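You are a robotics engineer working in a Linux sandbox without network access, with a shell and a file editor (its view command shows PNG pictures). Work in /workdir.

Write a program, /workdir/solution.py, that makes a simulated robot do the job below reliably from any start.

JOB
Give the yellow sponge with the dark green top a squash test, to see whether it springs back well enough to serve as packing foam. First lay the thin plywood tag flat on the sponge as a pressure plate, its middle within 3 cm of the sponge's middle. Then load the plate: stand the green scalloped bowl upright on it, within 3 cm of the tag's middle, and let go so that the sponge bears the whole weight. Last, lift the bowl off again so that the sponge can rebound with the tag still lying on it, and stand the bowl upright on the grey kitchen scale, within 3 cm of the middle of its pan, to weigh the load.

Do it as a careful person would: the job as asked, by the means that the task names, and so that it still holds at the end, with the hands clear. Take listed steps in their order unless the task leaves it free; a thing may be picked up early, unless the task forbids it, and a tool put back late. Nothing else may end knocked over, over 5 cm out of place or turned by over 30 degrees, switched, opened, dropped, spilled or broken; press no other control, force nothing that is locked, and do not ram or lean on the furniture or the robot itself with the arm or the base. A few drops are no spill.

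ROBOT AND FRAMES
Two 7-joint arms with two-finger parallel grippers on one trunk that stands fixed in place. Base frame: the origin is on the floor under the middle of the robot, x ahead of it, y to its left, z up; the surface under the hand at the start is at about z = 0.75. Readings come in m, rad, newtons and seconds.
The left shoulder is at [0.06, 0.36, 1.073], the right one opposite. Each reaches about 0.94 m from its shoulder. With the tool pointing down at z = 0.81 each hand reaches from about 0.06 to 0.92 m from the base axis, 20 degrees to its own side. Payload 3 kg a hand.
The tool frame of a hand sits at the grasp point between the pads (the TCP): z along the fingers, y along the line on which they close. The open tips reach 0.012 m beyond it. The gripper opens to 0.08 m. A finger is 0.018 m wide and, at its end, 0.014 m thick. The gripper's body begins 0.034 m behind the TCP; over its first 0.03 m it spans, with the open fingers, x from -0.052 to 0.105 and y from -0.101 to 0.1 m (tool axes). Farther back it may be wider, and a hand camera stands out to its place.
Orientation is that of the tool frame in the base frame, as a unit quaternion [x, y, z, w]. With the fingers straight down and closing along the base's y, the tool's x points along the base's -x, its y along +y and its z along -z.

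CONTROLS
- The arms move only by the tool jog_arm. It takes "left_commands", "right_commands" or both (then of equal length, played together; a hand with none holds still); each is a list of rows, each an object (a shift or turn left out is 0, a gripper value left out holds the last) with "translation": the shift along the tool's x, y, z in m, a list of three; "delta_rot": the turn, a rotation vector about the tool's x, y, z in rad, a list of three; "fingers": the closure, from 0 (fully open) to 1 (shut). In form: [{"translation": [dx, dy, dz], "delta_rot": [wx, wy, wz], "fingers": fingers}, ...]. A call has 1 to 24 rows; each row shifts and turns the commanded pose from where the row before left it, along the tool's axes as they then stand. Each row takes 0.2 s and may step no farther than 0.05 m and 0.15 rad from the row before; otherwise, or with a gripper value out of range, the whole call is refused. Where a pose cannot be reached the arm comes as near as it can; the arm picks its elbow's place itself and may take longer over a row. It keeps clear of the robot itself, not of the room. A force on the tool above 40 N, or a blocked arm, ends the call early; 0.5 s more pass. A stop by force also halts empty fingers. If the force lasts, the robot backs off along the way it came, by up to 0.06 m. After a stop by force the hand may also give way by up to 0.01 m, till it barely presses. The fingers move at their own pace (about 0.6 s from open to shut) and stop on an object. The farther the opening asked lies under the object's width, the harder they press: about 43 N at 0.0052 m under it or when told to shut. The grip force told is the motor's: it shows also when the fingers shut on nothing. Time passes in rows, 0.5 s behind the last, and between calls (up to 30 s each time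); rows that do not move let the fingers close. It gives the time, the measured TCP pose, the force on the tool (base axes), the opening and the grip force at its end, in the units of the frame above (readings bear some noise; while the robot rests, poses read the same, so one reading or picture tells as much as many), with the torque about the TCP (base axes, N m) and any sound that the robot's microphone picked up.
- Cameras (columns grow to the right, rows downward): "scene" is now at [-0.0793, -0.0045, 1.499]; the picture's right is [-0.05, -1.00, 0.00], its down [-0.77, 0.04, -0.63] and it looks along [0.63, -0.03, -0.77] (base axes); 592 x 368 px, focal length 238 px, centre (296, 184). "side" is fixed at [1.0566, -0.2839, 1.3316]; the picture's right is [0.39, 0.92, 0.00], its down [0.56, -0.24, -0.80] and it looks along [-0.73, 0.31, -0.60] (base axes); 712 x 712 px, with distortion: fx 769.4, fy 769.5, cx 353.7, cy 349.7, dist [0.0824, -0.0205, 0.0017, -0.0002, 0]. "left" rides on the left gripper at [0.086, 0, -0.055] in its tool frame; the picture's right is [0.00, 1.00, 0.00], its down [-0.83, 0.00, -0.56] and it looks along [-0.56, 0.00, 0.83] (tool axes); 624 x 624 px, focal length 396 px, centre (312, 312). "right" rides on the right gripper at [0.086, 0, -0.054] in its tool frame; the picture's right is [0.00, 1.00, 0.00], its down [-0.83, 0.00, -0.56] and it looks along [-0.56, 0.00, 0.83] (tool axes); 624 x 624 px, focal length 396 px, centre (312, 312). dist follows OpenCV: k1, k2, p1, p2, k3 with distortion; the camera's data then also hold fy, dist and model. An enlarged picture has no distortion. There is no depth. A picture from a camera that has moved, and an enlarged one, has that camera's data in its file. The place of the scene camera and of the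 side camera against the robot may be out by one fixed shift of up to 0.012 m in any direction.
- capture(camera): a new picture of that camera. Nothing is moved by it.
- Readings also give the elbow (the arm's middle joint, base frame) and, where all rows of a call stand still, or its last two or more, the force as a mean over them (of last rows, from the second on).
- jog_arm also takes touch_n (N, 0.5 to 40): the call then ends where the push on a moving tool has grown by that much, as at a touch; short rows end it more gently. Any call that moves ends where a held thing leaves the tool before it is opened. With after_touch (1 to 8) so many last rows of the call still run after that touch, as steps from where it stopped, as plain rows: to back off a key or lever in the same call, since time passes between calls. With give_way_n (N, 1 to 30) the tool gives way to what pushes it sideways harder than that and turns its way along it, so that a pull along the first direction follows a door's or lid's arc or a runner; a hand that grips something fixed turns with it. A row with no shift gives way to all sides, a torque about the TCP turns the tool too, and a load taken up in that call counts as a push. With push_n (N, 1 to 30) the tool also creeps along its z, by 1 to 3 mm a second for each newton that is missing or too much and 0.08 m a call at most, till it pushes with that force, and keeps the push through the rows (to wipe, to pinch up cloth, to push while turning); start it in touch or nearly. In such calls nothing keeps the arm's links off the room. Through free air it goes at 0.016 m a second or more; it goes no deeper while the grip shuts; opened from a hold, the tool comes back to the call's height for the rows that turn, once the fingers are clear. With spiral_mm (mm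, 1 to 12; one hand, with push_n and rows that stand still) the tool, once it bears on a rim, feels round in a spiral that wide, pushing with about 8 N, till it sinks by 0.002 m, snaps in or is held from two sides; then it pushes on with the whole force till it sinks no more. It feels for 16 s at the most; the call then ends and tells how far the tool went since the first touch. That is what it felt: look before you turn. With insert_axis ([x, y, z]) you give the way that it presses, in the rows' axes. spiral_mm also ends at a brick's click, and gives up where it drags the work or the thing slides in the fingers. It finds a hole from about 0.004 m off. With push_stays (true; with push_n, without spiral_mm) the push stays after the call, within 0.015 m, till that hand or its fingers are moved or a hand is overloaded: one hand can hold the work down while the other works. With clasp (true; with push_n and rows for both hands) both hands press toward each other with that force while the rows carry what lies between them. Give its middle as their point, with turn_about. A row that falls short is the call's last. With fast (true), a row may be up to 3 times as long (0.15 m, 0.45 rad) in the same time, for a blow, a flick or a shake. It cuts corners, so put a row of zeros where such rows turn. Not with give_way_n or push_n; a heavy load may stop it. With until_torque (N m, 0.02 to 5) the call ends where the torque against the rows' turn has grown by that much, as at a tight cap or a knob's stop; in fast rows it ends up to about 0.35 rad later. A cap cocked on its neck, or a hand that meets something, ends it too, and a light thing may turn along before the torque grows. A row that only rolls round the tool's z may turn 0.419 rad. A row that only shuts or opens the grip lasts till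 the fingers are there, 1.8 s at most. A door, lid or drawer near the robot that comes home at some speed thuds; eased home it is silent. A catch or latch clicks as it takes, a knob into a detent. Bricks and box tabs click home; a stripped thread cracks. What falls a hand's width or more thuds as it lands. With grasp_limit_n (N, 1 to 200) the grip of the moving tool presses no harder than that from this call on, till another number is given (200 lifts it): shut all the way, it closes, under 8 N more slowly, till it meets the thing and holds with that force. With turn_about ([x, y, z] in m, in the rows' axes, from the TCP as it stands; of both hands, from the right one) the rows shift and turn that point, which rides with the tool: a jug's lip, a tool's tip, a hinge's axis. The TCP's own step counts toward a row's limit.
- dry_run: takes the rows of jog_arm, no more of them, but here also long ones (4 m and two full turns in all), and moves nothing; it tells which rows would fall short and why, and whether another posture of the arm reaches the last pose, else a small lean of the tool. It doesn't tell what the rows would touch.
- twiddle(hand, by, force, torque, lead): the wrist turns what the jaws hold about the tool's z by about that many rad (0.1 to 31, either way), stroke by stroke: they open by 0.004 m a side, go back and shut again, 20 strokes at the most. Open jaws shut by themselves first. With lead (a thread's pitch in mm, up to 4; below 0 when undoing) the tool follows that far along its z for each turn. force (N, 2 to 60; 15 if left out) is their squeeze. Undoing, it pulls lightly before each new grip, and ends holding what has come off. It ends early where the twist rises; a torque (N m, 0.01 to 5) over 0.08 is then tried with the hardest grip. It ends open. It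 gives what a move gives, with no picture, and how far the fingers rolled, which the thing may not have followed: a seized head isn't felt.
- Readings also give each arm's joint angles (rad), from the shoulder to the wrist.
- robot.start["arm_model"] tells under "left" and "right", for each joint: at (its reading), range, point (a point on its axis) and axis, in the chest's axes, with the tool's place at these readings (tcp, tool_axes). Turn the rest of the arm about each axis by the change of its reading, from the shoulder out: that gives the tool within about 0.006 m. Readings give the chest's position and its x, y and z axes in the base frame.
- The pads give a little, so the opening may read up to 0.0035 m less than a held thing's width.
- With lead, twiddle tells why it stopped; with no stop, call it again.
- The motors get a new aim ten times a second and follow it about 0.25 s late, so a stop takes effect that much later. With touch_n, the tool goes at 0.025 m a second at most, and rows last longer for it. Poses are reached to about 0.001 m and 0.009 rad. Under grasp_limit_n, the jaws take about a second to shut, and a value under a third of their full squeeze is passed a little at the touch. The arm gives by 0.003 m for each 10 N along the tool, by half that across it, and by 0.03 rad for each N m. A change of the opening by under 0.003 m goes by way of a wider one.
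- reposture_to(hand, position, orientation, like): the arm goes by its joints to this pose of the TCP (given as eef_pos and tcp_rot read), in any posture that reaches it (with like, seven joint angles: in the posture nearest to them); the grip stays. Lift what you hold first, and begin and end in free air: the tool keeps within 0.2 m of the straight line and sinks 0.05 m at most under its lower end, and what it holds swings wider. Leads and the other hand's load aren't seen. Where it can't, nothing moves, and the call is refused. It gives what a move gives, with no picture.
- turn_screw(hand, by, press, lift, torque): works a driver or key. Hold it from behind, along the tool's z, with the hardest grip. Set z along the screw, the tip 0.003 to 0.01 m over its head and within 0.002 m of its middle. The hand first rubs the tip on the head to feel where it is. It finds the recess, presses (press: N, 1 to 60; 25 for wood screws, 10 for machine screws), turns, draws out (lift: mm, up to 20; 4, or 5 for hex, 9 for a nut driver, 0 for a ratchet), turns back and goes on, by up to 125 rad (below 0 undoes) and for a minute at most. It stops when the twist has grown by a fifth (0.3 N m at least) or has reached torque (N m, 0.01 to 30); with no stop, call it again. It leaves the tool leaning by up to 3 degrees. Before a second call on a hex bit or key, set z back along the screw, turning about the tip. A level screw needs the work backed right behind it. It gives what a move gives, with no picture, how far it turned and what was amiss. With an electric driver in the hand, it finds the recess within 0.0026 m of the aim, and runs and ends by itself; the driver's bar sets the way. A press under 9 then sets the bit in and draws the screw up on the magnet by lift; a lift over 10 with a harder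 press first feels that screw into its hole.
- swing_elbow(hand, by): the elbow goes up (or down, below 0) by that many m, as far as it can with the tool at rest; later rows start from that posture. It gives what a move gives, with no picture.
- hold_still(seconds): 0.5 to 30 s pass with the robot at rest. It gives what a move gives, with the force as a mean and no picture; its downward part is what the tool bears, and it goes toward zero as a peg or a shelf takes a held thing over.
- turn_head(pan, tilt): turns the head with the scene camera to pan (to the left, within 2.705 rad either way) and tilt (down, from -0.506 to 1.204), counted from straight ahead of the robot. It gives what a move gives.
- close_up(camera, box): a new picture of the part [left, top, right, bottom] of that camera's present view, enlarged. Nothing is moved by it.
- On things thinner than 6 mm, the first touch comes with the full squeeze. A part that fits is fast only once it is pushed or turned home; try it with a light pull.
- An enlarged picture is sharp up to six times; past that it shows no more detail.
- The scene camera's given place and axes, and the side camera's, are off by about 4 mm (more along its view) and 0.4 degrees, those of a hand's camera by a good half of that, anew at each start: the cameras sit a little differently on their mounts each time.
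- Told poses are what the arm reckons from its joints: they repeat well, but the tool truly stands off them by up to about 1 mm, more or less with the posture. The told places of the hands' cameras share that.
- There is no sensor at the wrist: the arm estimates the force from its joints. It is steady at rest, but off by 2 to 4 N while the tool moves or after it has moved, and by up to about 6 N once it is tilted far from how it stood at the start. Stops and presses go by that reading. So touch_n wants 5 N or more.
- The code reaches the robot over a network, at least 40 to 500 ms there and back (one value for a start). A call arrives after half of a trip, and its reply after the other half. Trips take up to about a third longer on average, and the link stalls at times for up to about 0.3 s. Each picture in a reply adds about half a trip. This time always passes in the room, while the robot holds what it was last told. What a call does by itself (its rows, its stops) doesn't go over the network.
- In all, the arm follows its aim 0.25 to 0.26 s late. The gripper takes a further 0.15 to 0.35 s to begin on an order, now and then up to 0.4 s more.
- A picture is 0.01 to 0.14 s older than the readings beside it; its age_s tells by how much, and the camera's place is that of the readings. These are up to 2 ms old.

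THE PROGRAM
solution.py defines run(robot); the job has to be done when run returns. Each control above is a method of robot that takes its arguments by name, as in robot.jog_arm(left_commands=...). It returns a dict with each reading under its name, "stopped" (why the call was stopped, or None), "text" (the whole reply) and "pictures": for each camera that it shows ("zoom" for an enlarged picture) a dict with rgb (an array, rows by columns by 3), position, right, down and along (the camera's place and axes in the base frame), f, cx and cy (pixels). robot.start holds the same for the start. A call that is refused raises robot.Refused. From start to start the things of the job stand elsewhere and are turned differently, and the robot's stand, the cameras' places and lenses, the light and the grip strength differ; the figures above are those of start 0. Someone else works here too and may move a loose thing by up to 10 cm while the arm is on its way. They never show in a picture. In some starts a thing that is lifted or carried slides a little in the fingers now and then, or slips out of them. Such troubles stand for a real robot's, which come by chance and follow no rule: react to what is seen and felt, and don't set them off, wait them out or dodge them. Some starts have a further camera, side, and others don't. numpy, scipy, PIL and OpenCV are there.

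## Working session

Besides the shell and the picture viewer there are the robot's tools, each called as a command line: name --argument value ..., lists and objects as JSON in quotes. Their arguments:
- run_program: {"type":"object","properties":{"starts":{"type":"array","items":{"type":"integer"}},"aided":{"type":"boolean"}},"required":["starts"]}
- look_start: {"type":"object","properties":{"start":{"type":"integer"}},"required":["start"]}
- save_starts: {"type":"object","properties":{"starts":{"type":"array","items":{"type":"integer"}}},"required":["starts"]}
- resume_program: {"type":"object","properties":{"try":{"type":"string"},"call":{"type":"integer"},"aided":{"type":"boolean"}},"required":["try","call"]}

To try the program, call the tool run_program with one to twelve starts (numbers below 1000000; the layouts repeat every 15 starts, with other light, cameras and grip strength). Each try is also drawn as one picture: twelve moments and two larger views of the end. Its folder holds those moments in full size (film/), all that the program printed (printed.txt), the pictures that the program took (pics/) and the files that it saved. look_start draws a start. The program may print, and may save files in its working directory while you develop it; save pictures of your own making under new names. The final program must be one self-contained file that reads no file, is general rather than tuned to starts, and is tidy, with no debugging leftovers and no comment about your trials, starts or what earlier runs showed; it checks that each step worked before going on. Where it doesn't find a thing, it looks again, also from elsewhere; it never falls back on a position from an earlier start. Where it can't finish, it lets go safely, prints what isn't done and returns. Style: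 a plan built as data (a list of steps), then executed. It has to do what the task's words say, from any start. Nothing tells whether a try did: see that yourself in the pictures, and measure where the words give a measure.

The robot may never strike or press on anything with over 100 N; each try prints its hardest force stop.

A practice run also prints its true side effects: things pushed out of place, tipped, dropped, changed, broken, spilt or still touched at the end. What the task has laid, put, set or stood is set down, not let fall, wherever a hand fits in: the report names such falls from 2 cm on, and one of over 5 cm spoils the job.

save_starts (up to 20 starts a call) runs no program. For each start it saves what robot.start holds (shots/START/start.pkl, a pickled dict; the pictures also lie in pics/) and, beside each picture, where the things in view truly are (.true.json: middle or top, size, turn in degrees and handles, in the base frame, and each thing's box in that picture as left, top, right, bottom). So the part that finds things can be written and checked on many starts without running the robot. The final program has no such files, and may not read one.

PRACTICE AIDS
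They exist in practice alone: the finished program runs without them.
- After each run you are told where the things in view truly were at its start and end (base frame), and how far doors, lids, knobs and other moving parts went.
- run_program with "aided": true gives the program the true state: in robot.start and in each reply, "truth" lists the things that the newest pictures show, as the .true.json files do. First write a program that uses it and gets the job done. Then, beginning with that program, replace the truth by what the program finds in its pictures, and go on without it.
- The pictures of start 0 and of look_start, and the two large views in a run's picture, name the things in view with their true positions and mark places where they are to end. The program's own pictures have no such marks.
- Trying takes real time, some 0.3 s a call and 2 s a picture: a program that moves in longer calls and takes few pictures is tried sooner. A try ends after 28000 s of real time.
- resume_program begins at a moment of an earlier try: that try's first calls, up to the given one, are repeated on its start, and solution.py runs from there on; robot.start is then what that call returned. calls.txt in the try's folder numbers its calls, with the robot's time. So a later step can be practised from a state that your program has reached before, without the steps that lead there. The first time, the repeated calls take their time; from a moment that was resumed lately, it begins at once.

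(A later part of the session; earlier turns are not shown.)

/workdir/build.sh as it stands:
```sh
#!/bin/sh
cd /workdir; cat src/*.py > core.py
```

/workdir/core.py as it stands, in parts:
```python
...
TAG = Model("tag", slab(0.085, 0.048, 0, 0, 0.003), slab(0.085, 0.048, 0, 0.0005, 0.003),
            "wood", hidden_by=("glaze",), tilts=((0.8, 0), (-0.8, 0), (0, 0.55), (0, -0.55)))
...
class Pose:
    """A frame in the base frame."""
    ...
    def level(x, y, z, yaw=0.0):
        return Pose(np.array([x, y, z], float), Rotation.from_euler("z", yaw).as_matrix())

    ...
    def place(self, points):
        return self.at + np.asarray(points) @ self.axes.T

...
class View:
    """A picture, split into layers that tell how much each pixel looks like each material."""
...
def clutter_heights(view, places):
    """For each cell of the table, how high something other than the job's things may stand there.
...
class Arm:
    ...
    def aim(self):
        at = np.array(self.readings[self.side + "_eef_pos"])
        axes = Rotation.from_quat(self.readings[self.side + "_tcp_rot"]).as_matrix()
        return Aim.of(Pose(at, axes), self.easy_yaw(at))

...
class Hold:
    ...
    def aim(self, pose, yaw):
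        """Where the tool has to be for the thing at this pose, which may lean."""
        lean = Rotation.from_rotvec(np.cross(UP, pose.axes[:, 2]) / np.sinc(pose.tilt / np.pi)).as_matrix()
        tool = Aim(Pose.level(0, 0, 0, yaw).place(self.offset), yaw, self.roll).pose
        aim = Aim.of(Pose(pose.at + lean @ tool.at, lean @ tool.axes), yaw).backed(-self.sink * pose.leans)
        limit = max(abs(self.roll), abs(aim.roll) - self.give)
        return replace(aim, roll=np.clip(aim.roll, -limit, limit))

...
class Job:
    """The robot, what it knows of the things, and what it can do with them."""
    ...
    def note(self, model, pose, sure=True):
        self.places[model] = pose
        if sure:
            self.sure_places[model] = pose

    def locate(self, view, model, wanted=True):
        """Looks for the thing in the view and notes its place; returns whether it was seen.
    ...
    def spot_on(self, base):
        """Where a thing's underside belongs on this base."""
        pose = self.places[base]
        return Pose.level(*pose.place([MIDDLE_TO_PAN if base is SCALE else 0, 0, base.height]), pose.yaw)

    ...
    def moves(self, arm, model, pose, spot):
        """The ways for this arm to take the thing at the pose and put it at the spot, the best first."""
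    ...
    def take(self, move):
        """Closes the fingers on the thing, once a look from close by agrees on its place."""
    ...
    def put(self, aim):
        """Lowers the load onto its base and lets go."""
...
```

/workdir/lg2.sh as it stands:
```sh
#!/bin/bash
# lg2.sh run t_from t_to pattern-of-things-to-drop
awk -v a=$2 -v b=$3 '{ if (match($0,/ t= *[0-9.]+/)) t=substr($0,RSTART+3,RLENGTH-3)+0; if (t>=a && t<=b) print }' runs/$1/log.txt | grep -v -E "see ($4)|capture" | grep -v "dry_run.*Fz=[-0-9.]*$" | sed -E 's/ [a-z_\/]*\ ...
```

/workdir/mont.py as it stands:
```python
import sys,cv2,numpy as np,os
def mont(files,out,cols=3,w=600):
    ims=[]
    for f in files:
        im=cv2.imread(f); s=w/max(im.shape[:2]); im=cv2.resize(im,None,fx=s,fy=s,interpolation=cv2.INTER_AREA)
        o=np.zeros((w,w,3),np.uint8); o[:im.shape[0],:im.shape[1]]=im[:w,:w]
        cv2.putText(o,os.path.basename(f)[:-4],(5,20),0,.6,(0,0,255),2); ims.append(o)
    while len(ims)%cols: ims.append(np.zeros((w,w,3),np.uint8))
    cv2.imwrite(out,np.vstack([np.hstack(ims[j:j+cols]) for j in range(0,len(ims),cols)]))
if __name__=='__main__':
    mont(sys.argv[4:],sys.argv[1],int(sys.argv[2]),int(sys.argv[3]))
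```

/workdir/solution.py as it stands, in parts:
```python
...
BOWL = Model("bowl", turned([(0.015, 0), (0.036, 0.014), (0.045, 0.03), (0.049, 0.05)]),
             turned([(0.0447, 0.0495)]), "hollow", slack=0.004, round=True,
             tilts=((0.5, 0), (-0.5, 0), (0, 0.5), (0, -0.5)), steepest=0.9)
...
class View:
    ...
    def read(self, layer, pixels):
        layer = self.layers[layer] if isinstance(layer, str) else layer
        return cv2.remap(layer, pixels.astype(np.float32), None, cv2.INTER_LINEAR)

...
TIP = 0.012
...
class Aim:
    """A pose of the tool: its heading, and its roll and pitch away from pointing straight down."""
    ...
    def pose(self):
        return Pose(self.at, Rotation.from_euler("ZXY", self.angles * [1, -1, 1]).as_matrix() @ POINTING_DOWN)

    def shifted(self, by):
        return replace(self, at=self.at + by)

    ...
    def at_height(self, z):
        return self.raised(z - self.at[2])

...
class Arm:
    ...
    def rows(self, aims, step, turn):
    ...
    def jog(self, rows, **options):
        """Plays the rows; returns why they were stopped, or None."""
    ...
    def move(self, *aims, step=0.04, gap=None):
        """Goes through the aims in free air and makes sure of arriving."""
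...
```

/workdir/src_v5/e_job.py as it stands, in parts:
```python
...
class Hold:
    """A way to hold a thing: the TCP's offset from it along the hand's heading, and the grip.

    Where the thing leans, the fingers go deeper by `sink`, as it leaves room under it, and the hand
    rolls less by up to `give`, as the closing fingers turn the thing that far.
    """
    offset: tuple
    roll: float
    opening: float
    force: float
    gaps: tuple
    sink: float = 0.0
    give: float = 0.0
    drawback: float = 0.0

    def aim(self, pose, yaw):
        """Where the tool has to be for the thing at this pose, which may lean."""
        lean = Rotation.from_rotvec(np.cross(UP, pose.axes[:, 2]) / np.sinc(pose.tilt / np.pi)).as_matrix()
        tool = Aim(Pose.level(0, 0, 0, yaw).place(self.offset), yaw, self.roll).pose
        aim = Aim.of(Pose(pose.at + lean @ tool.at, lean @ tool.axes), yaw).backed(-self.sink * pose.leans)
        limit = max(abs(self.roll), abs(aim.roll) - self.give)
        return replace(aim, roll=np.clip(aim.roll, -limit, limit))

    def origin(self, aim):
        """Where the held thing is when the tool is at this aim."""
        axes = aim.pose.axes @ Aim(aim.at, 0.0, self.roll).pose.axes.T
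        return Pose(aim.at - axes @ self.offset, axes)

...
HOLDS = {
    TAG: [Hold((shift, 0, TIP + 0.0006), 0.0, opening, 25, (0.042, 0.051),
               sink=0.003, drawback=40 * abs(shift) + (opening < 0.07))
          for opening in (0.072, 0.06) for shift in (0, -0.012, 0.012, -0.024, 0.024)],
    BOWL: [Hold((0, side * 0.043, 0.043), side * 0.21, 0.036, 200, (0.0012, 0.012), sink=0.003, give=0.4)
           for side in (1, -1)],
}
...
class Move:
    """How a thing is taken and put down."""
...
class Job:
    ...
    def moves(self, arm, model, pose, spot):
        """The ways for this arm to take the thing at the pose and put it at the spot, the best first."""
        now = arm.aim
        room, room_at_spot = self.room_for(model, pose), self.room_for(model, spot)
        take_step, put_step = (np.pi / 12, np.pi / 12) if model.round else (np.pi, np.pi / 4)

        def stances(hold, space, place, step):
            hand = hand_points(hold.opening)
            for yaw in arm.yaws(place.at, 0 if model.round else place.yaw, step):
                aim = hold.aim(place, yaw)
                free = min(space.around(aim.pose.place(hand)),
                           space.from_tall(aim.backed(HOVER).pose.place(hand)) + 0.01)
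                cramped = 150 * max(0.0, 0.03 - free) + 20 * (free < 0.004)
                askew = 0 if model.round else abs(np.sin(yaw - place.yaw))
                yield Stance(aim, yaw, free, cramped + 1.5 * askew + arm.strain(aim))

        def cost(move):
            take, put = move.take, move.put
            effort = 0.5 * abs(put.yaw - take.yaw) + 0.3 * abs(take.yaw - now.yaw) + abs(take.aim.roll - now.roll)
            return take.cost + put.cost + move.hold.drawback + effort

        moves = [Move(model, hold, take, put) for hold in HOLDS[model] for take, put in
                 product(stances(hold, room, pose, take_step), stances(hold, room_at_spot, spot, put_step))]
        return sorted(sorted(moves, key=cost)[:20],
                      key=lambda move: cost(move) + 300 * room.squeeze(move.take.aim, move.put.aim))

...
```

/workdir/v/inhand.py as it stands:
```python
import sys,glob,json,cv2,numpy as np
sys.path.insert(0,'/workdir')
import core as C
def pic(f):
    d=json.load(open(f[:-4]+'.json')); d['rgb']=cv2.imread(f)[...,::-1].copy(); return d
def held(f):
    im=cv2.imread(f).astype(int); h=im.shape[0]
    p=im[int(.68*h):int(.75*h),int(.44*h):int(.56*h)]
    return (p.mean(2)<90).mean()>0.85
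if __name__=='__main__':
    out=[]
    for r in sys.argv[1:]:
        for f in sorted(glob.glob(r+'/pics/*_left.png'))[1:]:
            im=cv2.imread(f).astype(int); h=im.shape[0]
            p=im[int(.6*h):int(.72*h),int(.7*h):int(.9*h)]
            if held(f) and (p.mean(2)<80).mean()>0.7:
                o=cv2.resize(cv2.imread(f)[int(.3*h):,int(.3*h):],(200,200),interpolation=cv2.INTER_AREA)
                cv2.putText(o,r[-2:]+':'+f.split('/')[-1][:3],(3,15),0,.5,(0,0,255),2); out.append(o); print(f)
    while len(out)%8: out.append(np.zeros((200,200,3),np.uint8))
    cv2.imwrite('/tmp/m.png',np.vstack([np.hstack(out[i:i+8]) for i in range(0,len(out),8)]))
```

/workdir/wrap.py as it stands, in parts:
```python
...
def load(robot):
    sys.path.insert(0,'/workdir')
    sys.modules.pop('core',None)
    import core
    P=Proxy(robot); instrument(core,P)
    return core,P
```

```bash
cd /workdir; cat > v/t493.py <<'E'
import sys,glob,json,cv2,numpy as np
sys.path.insert(0,'/workdir'); sys.path.insert(0,'/workdir/v')
import core as C
from inhand import pic
np.set_printoptions(precision=4,suppress=True)
P='runs/028_start10493/pics/'
class R: 
    start={'left_eef_pos':[0.3,-0.24,0.92],'left_tcp_rot':[0,1,0,0],'left_finger_gap':0.07,'right_eef_pos':[0.46,-0.44,1.13],'right_tcp_rot':[0,1,0,0]}
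job=C.Job(R)
v=C.View(pic(P+'006_zoom.png'))
for m in (C.SCALE,C.SPONGE,C.TAG,C.BOWL): print(m.name,job.locate(v,m),job.places[m].at)
job.clutter=C.clutter_heights(v,job.places)
cv2.imwrite('/tmp/c.png',cv2.resize(np.uint8(np.clip(job.clutter/C.TALL,-.3,1)*190+60)[::-1,::-1],None,fx=3,fy=3,interpolation=0))
job.note(C.TAG,C.Pose.level(0.3,-0.232,0.782,np.pi/2))
job.note(C.BOWL,C.Pose.level(0.569,-0.2,0.768))
for n in ('156','159','162','165'):
    w=C.View(pic(P+n+'_left.png'))
    print(n,job.locate(w,C.SPONGE),job.locate(w,C.TAG),job.places[C.SPONGE].at,job.places[C.TAG].at,np.degrees(job.places[C.TAG].tilt),job.places[C.TAG].axes[:,2])
    p=job.places[C.TAG]
    print('  corners z',p.place(C.TAG.body)[::4,2])
    for mv in job.moves(job.arm,C.TAG,p,job.spot_on(C.SPONGE))[:3]:
        print('  ',mv.hold.offset,mv.hold.opening,mv.take.aim.at,mv.take.aim.angles,'room %.4f cost %.1f'%(mv.take.room,mv.take.cost),mv.put.aim.angles,'%.4f'%mv.put.room)
E
python v/t493.py; python mont.py /tmp/m.png 2 800 /tmp/c.png runs/028_start10493/pics/006_zoom.png
```

```text
scale True [ 0.5455 -0.2037  0.75  ]
sponge True [ 0.2939 -0.2342  0.75  ]
tag True [ 0.4987 -0.0579  0.75  ]
bowl True [0.5723 0.118  0.75  ]
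156 True True [ 0.3    -0.2322  0.75  ] [ 0.2996 -0.2417  0.7865] 23.638608803760565 [-0.0258 -0.4001  0.9161]
  corners z [0.8016 0.768  0.7714 0.8049 0.8043 0.7707 0.7741 0.8077]
   (-0.024, 0, 0.0126) 0.072 [ 0.2962 -0.2238  0.8047] [-1.4592 -0.0765  0.4058] room -0.0340 cost 34.2 [-1.607 -0.     0.   ] 0.0553
   (0, 0, 0.0126) 0.072 [ 0.2994 -0.2456  0.7953] [-1.4592 -0.0765  0.4058] room -0.0396 cost 35.1 [-1.607 -0.     0.   ] 0.0324
   (-0.024, 0, 0.0126) 0.072 [ 0.2962 -0.2238  0.8047] [-1.4592 -0.0765  0.4058] room -0.0340 cost 34.2 [-2.3924 -0.      0.    ] 0.0237
159 True True [ 0.3    -0.2319  0.75  ] [ 0.3014 -0.2413  0.7863] 23.5147688898975 [-0.0236 -0.3983  0.917 ]
  corners z [0.8014 0.768  0.7713 0.8047 0.8042 0.7708 0.774  0.8074]
   (-0.024, 0, 0.0126) 0.072 [ 0.298  -0.2233  0.8046] [-1.4581 -0.0743  0.404 ] room -0.0287 cost 33.3 [-1.609 -0.     0.   ] 0.0553
   (-0.024, 0, 0.0126) 0.072 [ 0.298  -0.2233  0.8046] [-1.4581 -0.0743  0.404 ] room -0.0287 cost 33.3 [-2.3944 -0.      0.    ] 0.0237
   (-0.024, 0, 0.0126) 0.072 [ 0.298  -0.2233  0.8046] [-1.4581 -0.0743  0.404 ] room -0.0287 cost 33.3 [-0.8236 -0.      0.    ] 0.0440
162 True True [ 0.2995 -0.2316  0.75  ] [ 0.3009 -0.241   0.7864] 23.546482833935666 [-0.0246 -0.3987  0.9167]
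  corners z [0.8014 0.768  0.7714 0.8048 0.8042 0.7708 0.7741 0.8075]
   (-0.024, 0, 0.0126) 0.072 [ 0.2975 -0.223   0.8046] [-1.4567 -0.076   0.4043] room -0.0287 cost 33.3 [-1.6095 -0.      0.    ] 0.0553
   (-0.024, 0, 0.0126) 0.072 [ 0.2975 -0.223   0.8046] [-1.4567 -0.076   0.4043] room -0.0287 cost 33.3 [-2.3949 -0.      0.    ] 0.0254
   (-0.024, 0, 0.0126) 0.072 [ 0.2975 -0.223   0.8046] [-1.4567 -0.076   0.4043] room -0.0287 cost 33.3 [-0.8241 -0.      0.    ] 0.0440
165 True True [ 0.2994 -0.2319  0.75  ] [ 0.3008 -0.2413  0.7864] 23.546961136562363 [-0.0235 -0.3988  0.9167]
  corners z [0.8015 0.768  0.7713 0.8047 0.8042 0.7708 0.774  0.8075]
   (-0.024, 0, 0.0126) 0.072 [ 0.2974 -0.2233  0.8046] [-1.4578 -0.0744  0.4046] room -0.0287 cost 33.3 [-1.6091 -0.      0.    ] 0.0553
   (-0.024, 0, 0.0126) 0.072 [ 0.2974 -0.2233  0.8046] [-1.4578 -0.0744  0.4046] room -0.0287 cost 33.3 [-2.3945 -0.      0.    ] 0.0237
   (-0.024, 0, 0.0126) 0.072 [ 0.2974 -0.2233  0.8046] [-1.4578 -0.0744  0.4046] room -0.0287 cost 33.3 [-0.8237 -0.      0.    ] 0.0440
```

View /tmp/m.png

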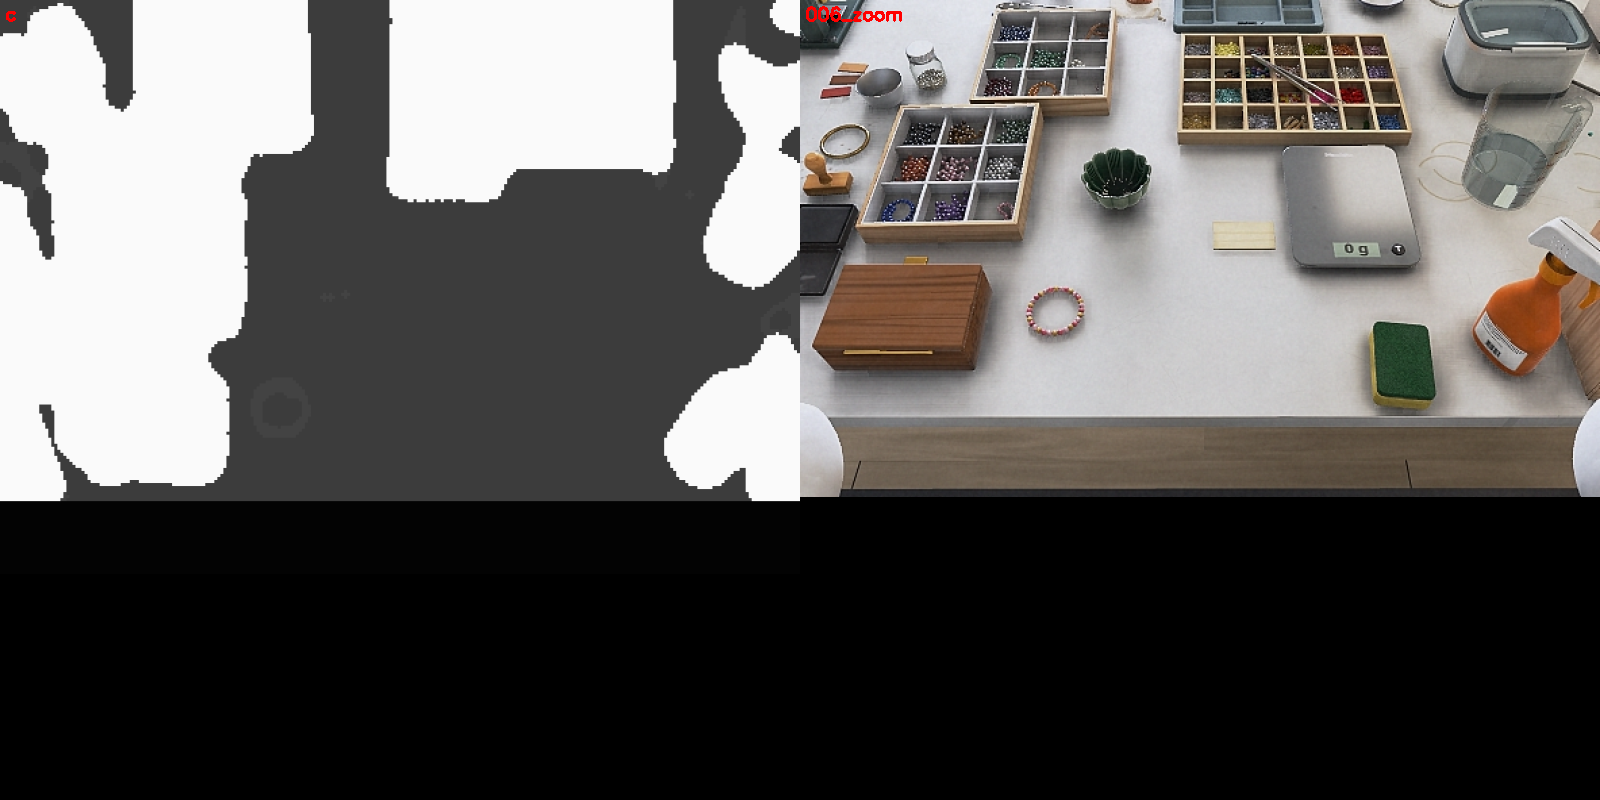

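```bash
cd /workdir; python - <<'E'
import re
p='src/e_job.py'; s=open(p).read()
s=s.replace('''    roll: float
    opening: float
    force: float
    gaps: tuple
    sink: float = 0.0
''','''    roll: float
    pitch: float
    opening: float
    force: float
    gaps: tuple
    sink: float = 0.0
''')
s=s.replace("place(self.offset), yaw, self.roll).pose","place(self.offset), yaw, self.roll, self.pitch).pose")
s=s.replace("Aim(aim.at, 0.0, self.roll).pose.axes.T","Aim(aim.at, 0.0, self.roll, self.pitch).pose.axes.T")
s=s.replace('''    TAG: [Hold((shift, 0, TIP + 0.0006), 0.0, opening, 25, (0.042, 0.051),
               sink=0.003, drawback=40 * abs(shift) + (opening < 0.07))
          for opening in (0.072, 0.06) for shift in (0, -0.012, 0.012, -0.024, 0.024)],
    BOWL: [Hold((0, side * 0.043, 0.043), side * 0.21, 0.036, 200, (0.0012, 0.012), sink=0.003, give=0.4)
''','''    TAG: [Hold((shift, 0, TIP + 0.0006), 0.0, pitch, opening, 25, (0.042, 0.051),
               sink=0.003, drawback=40 * abs(shift) + (opening < 0.07) + 10 * abs(pitch))
          for pitch, opening, shift in product((0.0, -0.35, 0.35), (0.072, 0.06), (0, -0.012, 0.012, -0.024, 0.024))],
    BOWL: [Hold((0, side * 0.043, 0.043), side * 0.21, 0.0, 0.036, 200, (0.0012, 0.012), sink=0.003, give=0.4)
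''')
s=s.replace('''        moves = [Move(model, hold, take, put) for hold in HOLDS[model] for take, put in
''','''        holds = [hold for hold in HOLDS[model] if pose.leans or not hold.pitch]
        moves = [Move(model, hold, take, put) for hold in holds for take, put in
''')
open(p,'w').write(s)
E
./build.sh; time python v/t493.py | head -12; cp dev_solution.py solution.py
```

```text
scale True [ 0.5455 -0.2037  0.75  ]
sponge True [ 0.2939 -0.2342  0.75  ]
tag True [ 0.4987 -0.0579  0.75  ]
bowl True [0.5723 0.118  0.75  ]
156 True True [ 0.3    -0.2322  0.75  ] [ 0.2996 -0.2417  0.7865] 23.638608803760565 [-0.0258 -0.4001  0.9161]
  corners z [0.8016 0.768  0.7714 0.8049 0.8043 0.7707 0.7741 0.8077]
   (-0.012, 0, 0.0126) 0.072 [ 0.2979 -0.2357  0.7997] [-1.4592 -0.0765  0.0558] room 0.0286 cost 2.7 [-1.607 -0.    -0.35 ] 0.0591
   (-0.024, 0, 0.0126) 0.072 [ 0.2963 -0.2248  0.8045] [-1.4592 -0.0765  0.0558] room 0.0362 cost 2.3 [-2.3924 -0.     -0.35  ] 0.0402
   (-0.024, 0, 0.0126) 0.072 [ 0.2963 -0.2248  0.8045] [-1.4592 -0.0765  0.0558] room 0.0362 cost 2.3 [-1.607 -0.    -0.35 ] 0.0706
159 True True [ 0.3    -0.2319  0.75  ] [ 0.3014 -0.2413  0.7863] 23.5147688898975 [-0.0236 -0.3983  0.917 ]
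  corners z [0.8014 0.768  0.7713 0.8047 0.8042 0.7708 0.774  0.8074]
   (-0.012, 0, 0.0126) 0.072 [ 0.2997 -0.2353  0.7996] [-1.4581 -0.0743  0.054 ] room 0.0286 cost 2.6 [-1.609  0.    -0.35 ] 0.0591
real	0m1.768s
user	0m1.847s
sys	0m0.105s
```

resume_program --try "028_start10493" --call 128 --aided true

```text
start 10493: the program ran to its end; ended at 1065 s after 556 calls; force stops 0; side effects: sponge tipped; sponge was pushed out of place; picture: runs/029_start10493/film.png
truly, at the start (base frame, m): plywood gift tag middle [0.502, -0.053, 0.751], turned 90.0 degrees; sponge middle [0.298, -0.229, 0.766]; green scalloped bowl middle [0.574, 0.123, 0.775], turned -121.0 degrees; kitchen scale pan top [0.568, -0.2, 0.768], turned -90.0 degrees; measuring jug middle [0.6, -0.44, 0.822], turned -70.0 degrees; glue remover spray trigger middle [0.293, -0.38, 0.93], turned to -0.0 degrees (shut 0.0, open 20.0); rose pearl strand middle [0.764, 0.196, 0.759]; kitchen scale tare button middle [0.464, -0.255, 0.769], slid to -0.0 (shut 0.0, open 0.002); glue remover spray middle [0.32, -0.365, 0.862], turned 30.0 degrees; heart print bead middle [0.762, 0.024, 0.756], turned 60.0 degrees; pink bead strand middle [0.523, 0.282, 0.759]; kitchen scale middle [0.55, -0.2, 0.759], turned -90.0 degrees; heart print bead middle [0.769, 0.021, 0.756], turned 100.0 degrees; amber bead strand middle [0.784, 0.262, 0.76]; toggles drawer middle [0.339, -0.499, 0.884], slid to 0.0 (shut 0.0, open 0.11); heart print bead middle [0.765, 0.013, 0.756], turned 150.0 degrees
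truly, at the end (base frame, m): plywood gift tag middle [0.302, -0.089, 0.751], turned 81.0 degrees; sponge middle [0.372, -0.095, 0.722]; green scalloped bowl middle [0.569, -0.2, 0.793], turned 136.0 degrees; kitchen scale pan top [0.568, -0.2, 0.768], turned -90.0 degrees; glue remover spray trigger middle [0.293, -0.38, 0.93], turned to -0.0 degrees (shut 0.0, open 20.0); toggles drawer middle [0.339, -0.499, 0.884], slid to 0.0 (shut 0.0, open 0.11); steel hoops drawer middle [0.339, -0.606, 0.884], slid to 0.0 (shut 0.0, open 0.11); wood beads drawer middle [0.339, -0.499, 0.828], slid to 0.0 (shut 0.0, open 0.11); glue remover spray middle [0.32, -0.365, 0.862], turned 30.0 degrees; measuring jug middle [0.6, -0.44, 0.822], turned -70.0 degrees; jewellery box lid middle [0.355, 0.36, 0.806], turned to -0.0 degrees (shut 0.0, open 100.0); brass wire drawer middle [0.339, -0.606, 0.828], slid to 0.0 (shut 0.0, open 0.11); blue bead strand middle [0.531, 0.427, 0.76]; repairs drawer middle [0.339, -0.499, 0.772], slid to 0.0 (shut 0.0, open 0.11); walnut jewellery box middle [0.355, 0.36, 0.775], turned 90.0 degrees; findings chest middle [0.335, -0.66, 0.837], turned 90.0 degrees
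truly, parts that move: glue remover spray trigger turns from 0 (shut) to 20 (open) degrees: -0 at the start, -0 to -0 on the way, -0 at the end; kitchen scale tare button slides from 0 (shut) to 2 (open) mm: -0 at the start, -0 to -0 on the way, -0 at the end; toggles drawer slides from 0 (shut) to 110 (open) mm: 0 at the start, 0 to 0 on the way, 0 at the end; wood beads drawer slides from 0 (shut) to 110 (open) mm: 0 at the start, 0 to 0 on the way, 0 at the end; jewellery box lid turns from 0 (shut) to 100 (open) degrees: -0 at the start, -0 to -0 on the way, -0 at the end; repairs drawer slides from 0 (shut) to 110 (open) mm: 0 at the start, 0 to 0 on the way, 0 at the end; steel hoops drawer slides from 0 (shut) to 110 (open) mm: 0 at the start, 0 to 0 on the way, 0 at the end; brass wire drawer slides from 0 (shut) to 110 (open) mm: 0 at the start, 0 to 0 on the way, 0 at the end
t=253 setback: can't see the sponge
t=310 setback: can't see the sponge
t=367 setback: can't see the sponge
t=390 tag slipped out of the fingers
t=445 setback: can't see the sponge
t=474 tag slipped out of the fingers
t=533 setback: can't see the sponge
t=592 setback: can't see the sponge
t=648 setback: can't see the sponge
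t=678 tag slipped out of the fingers
t=734 setback: can't see the sponge
t=794 setback: can't see the sponge
t=812 tag slipped out of the fingers
t=870 setback: can't see the sponge
t=888 tag slipped out of the fingers
t=946 setback: can't see the sponge
t=966 tag slipped out of the fingers
t=970 push
t=986 push
t=1017 fingers didn't get hold of the tag
t=1038 fingers didn't get hold of the tag
t=1057 fingers didn't get hold of the tag
t=1065 not done: lay the tag on the sponge; stand the bowl on the t
```

```bash
cd /workdir; ./lg2.sh 029_start10493 190 245 'scale|bowl' 'bowl' | head -60; P=runs/029_start10493/pics; ls $P/*.png | sed "s#$P/##" | head -60 | tr '\n' ' '
```

```text
 1 park/move l[.4603, .4413, 1.1283] yaw=0   | tag [.3, -.24, .791] 97.0 23 |onge [.299, -.232, .766] 
 2 turn_he search/overview l[.4602, .4406, 1.1283] yaw=-0   | tag [.3, -.24, .791] 97.0 23 |onge [.299, -.232, .766] 
 4 close_u search/overview l[.4602, .4406, 1.1283] yaw=-0   | tag [.3, -.24, .791] 97.0 23 |onge [.299, -.232, .766] 
 see sponge True [.2947, -.2371, .75] yaw -2 tilt 0 err 6.6
 see tag True [.3002, -.2484, .782] yaw 97 tilt 0 err 8.4
## done: find the four things
 choose (-.024, 0, .0126) .072 take -83 put -92 room .040 putroom .048
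 6 travel/move l[.2965, -.2241, .9213] yaw=-83   | tag [.3, -.24, .791] 97.0 23 |onge [.299, -.232, .766] 
 see sponge True [.2995, -.2318, .75] yaw -2 tilt 0 err .5
 see tag True [.3009, -.2414, .7864] yaw 97 tilt 24 err 1.7
 choose (-.024, 0, .0126) .072 take -83 put -137 room .036 putroom .031
 9 take/move l[.2937, -.2284, .8547] yaw=-83   | tag [.3, -.24, .791] 97.0 23 |onge [.299, -.232, .766] 
 see sponge True [.3, -.232, .75] yaw -2 tilt 0 err 1.0
 see tag True [.3017, -.2423, .7863] yaw 97 tilt 23 err 2.9
 11 reach_astride/move l[.2971, -.2261, .8322] yaw=-83   | tag [.3, -.24, .791] 97.0 23 |onge [.299, -.232, .766] 
 12 reach_astride/feel l[.2984, -.2254, .8043] yaw=-83   | tag [.3, -.24, .791] 97.0 23 |onge [.299, -.232, .766] 
 13 take/set_gap l[.2984, -.2253, .8042] yaw=-83   | tag [.301, -.24, .791] 97.0 23 |onge [.3, -.232, .766] 
 14 carry/move l[.2989, -.2254, .8436] yaw=-83   | tag [.301, -.241, .83] 97.0 23 |onge [.299, -.257, .786] 
 15 carry/move l[.3179, -.2155, .8498] yaw=-137   | tag [.303, -.228, .844] 41.0 0 |onge [.275, -.245, .81] 
 see sponge False
 17 carry/move l[.3174, -.2153, .894] yaw=-137   | tag [.303, -.228, .888] 41.0 0 |onge [.275, -.245, .854] 
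 see sponge False
 19 carry/move l[.3168, -.2166, .8946] yaw=-137   | tag [.302, -.229, .889] 41.0 0 |onge [.275, -.246, .855] 
 see sponge False
 21 carry/move l[.3729, -.0429, .8938] yaw=-82   | tag [.375, -.062, .887] 97.0 3 |onge [.373, -.093, .851] 
 22 carry/move l[.373, -.0441, .7925] yaw=-83   | tag [.375, -.063, .785] 96.0 3 |onge [.373, -.094, .75] 
 23 carry/move l[.3733, -.0448, .7754] yaw=-83   | tag [.375, -.064, .768] 97.0 3 |onge [.374, -.094, .732] 
 24 put/feel l[.3725, -.0446, .765] yaw=-82   | tag [.375, -.064, .758] 97.0 3 |onge [.373, -.095, .722] STOP
 25 carry/move l[.3725, -.0446, .7669] yaw=-82   | tag [.375, -.064, .76] 97.0 3 |onge [.373, -.094, .724] 
 26 let_go/set_gap l[.3726, -.0447, .7669] yaw=-82   | tag [.381, -.065, .757] 109.0 7 |onge [.372, -.095, .722] 
 27 draw_back/move l[.3667, .006, .9055] yaw=-82   | tag [.381, -.066, .757] 108.0 7 |onge [.372, -.095, .722] 
 28 park/move l[.4604, .441, 1.1292] yaw=-0   | tag [.381, -.066, .757] 108.0 7 |onge [.372, -.095, .722] 
 29 turn_he search/overview l[.4605, .4405, 1.1292] yaw=-0   | tag [.381, -.066, .757] 108.0 7 |onge [.372, -.095, .722] 
 31 close_u search/overview l[.4605, .4405, 1.1292] yaw=-0   | tag [.381, -.066, .757] 108.0 7 |onge [.372, -.095, .722] 
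 see sponge False
 32 travel/move l[.5001, .1493, 1.039] yaw=0   | tag [.381, -.066, .757] 108.0 7 |onge [.372, -.095, .722] 
 see sponge False
 see tag True [.3806, -.0703, .75] yaw -72 tilt 0 err 4.4
157_left.png 160_scene.png 161_zoom.png 164_left.png 167_left.png 174_left.png 176_left.png 179_left.png 190_scene.png 191_zoom.png 193_left.png 195_left.png 197_left.png 200_left.png 203_left.png 206_left.png 215_left.png 217_left.png 219_left.png 229_scene.png 230_zoom.png 232_left.png 234_left.png 236_left.png 238_left.png 242_left.png 245_left.png 254_left.png 256_left.png 258_left.png 268_scene.png 269_zoom.png 271_left.png 273_left.png 275_left.png 277_left.png 280_left.png 284_left.png 292_left.png 296_left.png 300_left.png 308_left.png 310_left.png 312_left.png 322_scene.png 323_zoom.png 325_left.png 327_left.png 329_left.png 331_left.png 334_left.png 338_left.png 346_left.png 348_left.png 350_left.png 355_left.png 359_left.png 362_left.png 370_left.png 372_left.png 
```

```bash
cd /workdir; cp src_v5/* src/; ./build.sh; cat > hook_solution.py <<'E'
import sys; sys.path.insert(0,'/workdir')
import wrap, numpy as np
def run(robot):
    C,P=wrap.load(robot)
    job=C.Job(P); arm=job.arm
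    def T(tag):
        t=P.T['plywood gift tag']; s=P.T['sponge']
        print(tag,arm.aim.at.round(4),'F',job.readings['left_wrist_force'],'tag',t['centre'],t.get('tilt'),'sp',s['centre'])
    yaw=np.radians(-83)
    a=C.Aim(np.array([0.2975,-0.2125,0.90]),yaw)
    arm.move(a,gap=0.0); T('over')
    arm.move(a.at_height(0.825)); T('near')
    for z in (0.805,0.797,0.793,0.788,0.783):
        arm.jog(arm.rows([a.at_height(z)],0.002,0.1),touch_n=12); T('press')
        if z in(0.797,0.783): P.capture(camera='left')
    arm.move(a.at_height(0.81),step=0.004); T('up')
    arm.move(a.at_height(0.90)); T('off'); P.capture(camera='left')
E
cp hook_solution.py solution.py
```

```text
(no output)
```

resume_program --try "028_start10493" --call 128 --aided true

```text
start 10493: the program ran to its end; ended at 209 s after 13 calls; force stops 0; side effects: ply tag doesn't lie flat; picture: runs/030_start10493/film.png
truly, at the start (base frame, m): plywood gift tag middle [0.502, -0.053, 0.751], turned 90.0 degrees; sponge middle [0.298, -0.229, 0.766]; green scalloped bowl middle [0.574, 0.123, 0.775], turned -121.0 degrees; kitchen scale pan top [0.568, -0.2, 0.768], turned -90.0 degrees; measuring jug middle [0.6, -0.44, 0.822], turned -70.0 degrees; glue remover spray trigger middle [0.293, -0.38, 0.93], turned to -0.0 degrees (shut 0.0, open 20.0); rose pearl strand middle [0.764, 0.196, 0.759]; kitchen scale tare button middle [0.464, -0.255, 0.769], slid to -0.0 (shut 0.0, open 0.002); glue remover spray middle [0.32, -0.365, 0.862], turned 30.0 degrees; heart print bead middle [0.762, 0.024, 0.756], turned 60.0 degrees; pink bead strand middle [0.523, 0.282, 0.759]; kitchen scale middle [0.55, -0.2, 0.759], turned -90.0 degrees; heart print bead middle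 [0.769, 0.021, 0.756], turned 100.0 degrees; amber bead strand middle [0.784, 0.262, 0.76]; toggles drawer middle [0.339, -0.499, 0.884], slid to 0.0 (shut 0.0, open 0.11); heart print bead middle [0.765, 0.013, 0.756], turned 150.0 degrees
truly, at the end (base frame, m): plywood gift tag middle [0.299, -0.24, 0.798], turned 96.0 degrees; sponge middle [0.3, -0.236, 0.766]; green scalloped bowl middle [0.569, -0.2, 0.793], turned 136.0 degrees; kitchen scale pan top [0.568, -0.2, 0.768], turned -90.0 degrees; glue remover spray middle [0.32, -0.365, 0.862], turned 30.0 degrees; glue remover spray trigger middle [0.293, -0.38, 0.93], turned to -0.0 degrees (shut 0.0, open 20.0); kitchen scale tare button middle [0.464, -0.255, 0.769], slid to -0.0 (shut 0.0, open 0.002); toggles drawer middle [0.339, -0.499, 0.884], slid to 0.0 (shut 0.0, open 0.11); kitchen scale middle [0.55, -0.2, 0.759], turned -90.0 degrees; wood beads drawer middle [0.339, -0.499, 0.828], slid to 0.0 (shut 0.0, open 0.11); repairs drawer middle [0.339, -0.499, 0.772], slid to 0.0 (shut 0.0, open 0.11); steel hoops drawer middle [0.339, -0.606, 0.884], slid to 0.0 (shut 0.0, open 0.11); measuring jug middle [0.6, -0.44, 0.822], turned -70.0 degrees; brass wire drawer middle [0.339, -0.606, 0.828], slid to 0.0 (shut 0.0, open 0.11); findings chest middle [0.335, -0.66, 0.837], turned 90.0 degrees; beaded wire bangle middle [0.55, -0.6, 0.753], turned 90.0 degrees
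truly, parts that move: glue remover spray trigger turns from 0 (shut) to 20 (open) degrees: -0 at the start, -0 to -0 on the way, -0 at the end; kitchen scale tare button slides from 0 (shut) to 2 (open) mm: -0 at the start, -0 to -0 on the way, -0 at the end; toggles drawer slides from 0 (shut) to 110 (open) mm: 0 at the start, 0 to 0 on the way, 0 at the end; wood beads drawer slides from 0 (shut) to 110 (open) mm: 0 at the start, 0 to 0 on the way, 0 at the end; steel hoops drawer slides from 0 (shut) to 110 (open) mm: 0 at the start, 0 to 0 on the way, 0 at the end; repairs drawer slides from 0 (shut) to 110 (open) mm: 0 at the start, 0 to 0 on the way, 0 at the end; brass wire drawer slides from 0 (shut) to 110 (open) mm: 0 at the start, 0 to 0 on the way, 0 at the end
over [ 0.2975 -0.2119  0.9005] F [-0.8, -1.9, 0.4] tag [0.3, -0.24, 0.791] 23 sp [0.299, -0.232, 0.766]
near [ 0.2969 -0.2127  0.8247] F [-1.2, -0.5, 0.4] tag [0.3, -0.24, 0.791] 23 sp [0.299, -0.232, 0.766]
press [ 0.2983 -0.2133  0.8049] F [-0.9, -1.3, 0.8] tag [0.301, -0.238, 0.786] 8 sp [0.299, -0.232, 0.766]
press [ 0.2975 -0.2121  0.7974] F [-0.8, -1.3, 2.6] tag [0.3, -0.237, 0.783] 0 sp [0.299, -0.232, 0.766]
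press [ 0.298  -0.2132  0.7952] F [-0.8, -1.5, 6.6] tag [0.301, -0.239, 0.782] 2 sp [0.299, -0.232, 0.765]
press [ 0.2973 -0.212   0.7881] F [-0.8, -0.3, 7.1] tag [0.298, -0.227, 0.799] 79 sp [0.299, -0.235, 0.766]
press [ 0.2972 -0.2128  0.7838] F [-0.9, 1.4, 9.7] tag [0.298, -0.227, 0.795] 79 sp [0.299, -0.235, 0.765]
up [ 0.2973 -0.2119  0.8095] F [-1.5, 0.0, -0.4] tag [0.299, -0.24, 0.798] 43 sp [0.3, -0.236, 0.766]
off [ 0.2985 -0.2127  0.9004] F [-0.6, -0.9, -0.7] tag [0.299, -0.24, 0.798] 43 sp [0.3, -0.236, 0.766]
```

```bash
cd /workdir; cat > hook_solution.py <<'E'
import sys; sys.path.insert(0,'/workdir')
import wrap, numpy as np
def run(robot):
    C,P=wrap.load(robot)
    job=C.Job(P); arm=job.arm
    def T(tag):
        t=P.T['plywood gift tag']; s=P.T['sponge']
        print(tag,arm.aim.at.round(4),'F',job.readings['left_wrist_force'],'tag',t['centre'],t.get('tilt'),'sp',s['centre'])
    yaw=np.radians(-83)
    a=C.Aim(np.array([0.299,-0.229,0.90]),yaw)
    arm.move(a,gap=0.0); T('over')
    arm.move(a.at_height(0.82)); T('near')
    for z in (0.80,0.797,0.7962):
        arm.jog(arm.rows([a.at_height(z)],0.002,0.1),touch_n=12); T('press')
    for d in (0.006,0.012,0.018,0.024,0.03):
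        arm.jog(arm.rows([a.at_height(0.7962).shifted(np.array([-0.12*d,d,0]))],0.002,0.1)); T('drag')
    arm.move(arm.aim.at_height(0.81),step=0.004); T('up')
    arm.move(a.at_height(0.90)); T('off'); P.capture(camera='left')
E
cp hook_solution.py solution.py
```

```text
(no output)
```

resume_program --try "028_start10493" --call 128 --aided true

```text
start 10493: the program ran to its end; ended at 210 s after 13 calls; force stops 0; side effects: none; picture: runs/031_start10493/film.png
truly, at the start (base frame, m): plywood gift tag middle [0.502, -0.053, 0.751], turned 90.0 degrees; sponge middle [0.298, -0.229, 0.766]; green scalloped bowl middle [0.574, 0.123, 0.775], turned -121.0 degrees; kitchen scale pan top [0.568, -0.2, 0.768], turned -90.0 degrees; measuring jug middle [0.6, -0.44, 0.822], turned -70.0 degrees; glue remover spray trigger middle [0.293, -0.38, 0.93], turned to -0.0 degrees (shut 0.0, open 20.0); rose pearl strand middle [0.764, 0.196, 0.759]; kitchen scale tare button middle [0.464, -0.255, 0.769], slid to -0.0 (shut 0.0, open 0.002); glue remover spray middle [0.32, -0.365, 0.862], turned 30.0 degrees; heart print bead middle [0.762, 0.024, 0.756], turned 60.0 degrees; pink bead strand middle [0.523, 0.282, 0.759]; kitchen scale middle [0.55, -0.2, 0.759], turned -90.0 degrees; heart print bead middle [0.769, 0.021, 0.756], turned 100.0 degrees; amber bead strand middle [0.784, 0.262, 0.76]; toggles drawer middle [0.339, -0.499, 0.884], slid to 0.0 (shut 0.0, open 0.11); heart print bead middle [0.765, 0.013, 0.756], turned 150.0 degrees
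truly, at the end (base frame, m): plywood gift tag middle [0.296, -0.214, 0.784], turned 98.0 degrees; sponge middle [0.299, -0.23, 0.766]; green scalloped bowl middle [0.569, -0.2, 0.793], turned 136.0 degrees; kitchen scale pan top [0.568, -0.2, 0.768], turned -90.0 degrees; glue remover spray middle [0.32, -0.365, 0.862], turned 30.0 degrees; glue remover spray trigger middle [0.293, -0.38, 0.93], turned to -0.0 degrees (shut 0.0, open 20.0); kitchen scale tare button middle [0.464, -0.255, 0.769], slid to -0.0 (shut 0.0, open 0.002); toggles drawer middle [0.339, -0.499, 0.884], slid to 0.0 (shut 0.0, open 0.11); wood beads drawer middle [0.339, -0.499, 0.828], slid to 0.0 (shut 0.0, open 0.11); kitchen scale middle [0.55, -0.2, 0.759], turned -90.0 degrees; repairs drawer middle [0.339, -0.499, 0.772], slid to 0.0 (shut 0.0, open 0.11); steel hoops drawer middle [0.339, -0.606, 0.884], slid to 0.0 (shut 0.0, open 0.11); measuring jug middle [0.6, -0.44, 0.822], turned -70.0 degrees; brass wire drawer middle [0.339, -0.606, 0.828], slid to 0.0 (shut 0.0, open 0.11); findings chest middle [0.335, -0.66, 0.837], turned 90.0 degrees; beaded wire bangle middle [0.55, -0.6, 0.753], turned 90.0 degrees
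truly, parts that move: glue remover spray trigger turns from 0 (shut) to 20 (open) degrees: -0 at the start, -0 to -0 on the way, -0 at the end; kitchen scale tare button slides from 0 (shut) to 2 (open) mm: -0 at the start, -0 to -0 on the way, -0 at the end; toggles drawer slides from 0 (shut) to 110 (open) mm: 0 at the start, 0 to 0 on the way, 0 at the end; wood beads drawer slides from 0 (shut) to 110 (open) mm: 0 at the start, 0 to 0 on the way, 0 at the end; steel hoops drawer slides from 0 (shut) to 110 (open) mm: 0 at the start, 0 to 0 on the way, 0 at the end; repairs drawer slides from 0 (shut) to 110 (open) mm: 0 at the start, 0 to 0 on the way, 0 at the end; brass wire drawer slides from 0 (shut) to 110 (open) mm: 0 at the start, 0 to 0 on the way, 0 at the end
over [ 0.2987 -0.2287  0.9006] F [-0.7, -2.0, -0.3] tag [0.3, -0.24, 0.791] 23 sp [0.299, -0.232, 0.766]
near [ 0.2988 -0.2296  0.8197] F [0.2, 0.2, -0.2] tag [0.3, -0.24, 0.791] 23 sp [0.299, -0.232, 0.766]
press [ 0.2993 -0.2288  0.7994] F [-0.9, 0.4, 0.3] tag [0.3, -0.24, 0.784] 4 sp [0.299, -0.232, 0.766]
press [ 0.2991 -0.2289  0.7975] F [-1.2, -1.0, 1.6] tag [0.3, -0.24, 0.783] 1 sp [0.299, -0.232, 0.766]
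press [ 0.2986 -0.2291  0.7971] F [0.7, -0.5, 2.7] tag [0.299, -0.24, 0.783] 0 sp [0.299, -0.232, 0.766]
drag [ 0.2985 -0.223   0.7965] F [-0.7, -1.4, 4.5] tag [0.299, -0.234, 0.782] 0 sp [0.299, -0.229, 0.766]
drag [ 0.2974 -0.2177  0.7961] F [-1.6, -2.0, 4.0] tag [0.298, -0.229, 0.782] 1 sp [0.299, -0.229, 0.766]
drag [ 0.2968 -0.2107  0.7966] F [-1.5, -1.5, 4.4] tag [0.298, -0.222, 0.782] 3 sp [0.299, -0.229, 0.766]
drag [ 0.2969 -0.2048  0.7959] F [-0.9, -1.6, 4.4] tag [0.298, -0.216, 0.782] 5 sp [0.299, -0.228, 0.766]
drag [ 0.295  -0.1981  0.7956] F [-0.5, -1.6, 2.6] tag [0.296, -0.21, 0.782] 10 sp [0.298, -0.228, 0.768]
up [ 0.2952 -0.1988  0.809 ] F [-1.0, -0.7, -1.8] tag [0.296, -0.214, 0.784] 0 sp [0.299, -0.23, 0.766]
off [ 0.2986 -0.228   0.9001] F [-0.2, -1.0, -1.1] tag [0.296, -0.214, 0.784] 0 sp [0.299, -0.23, 0.766]
```

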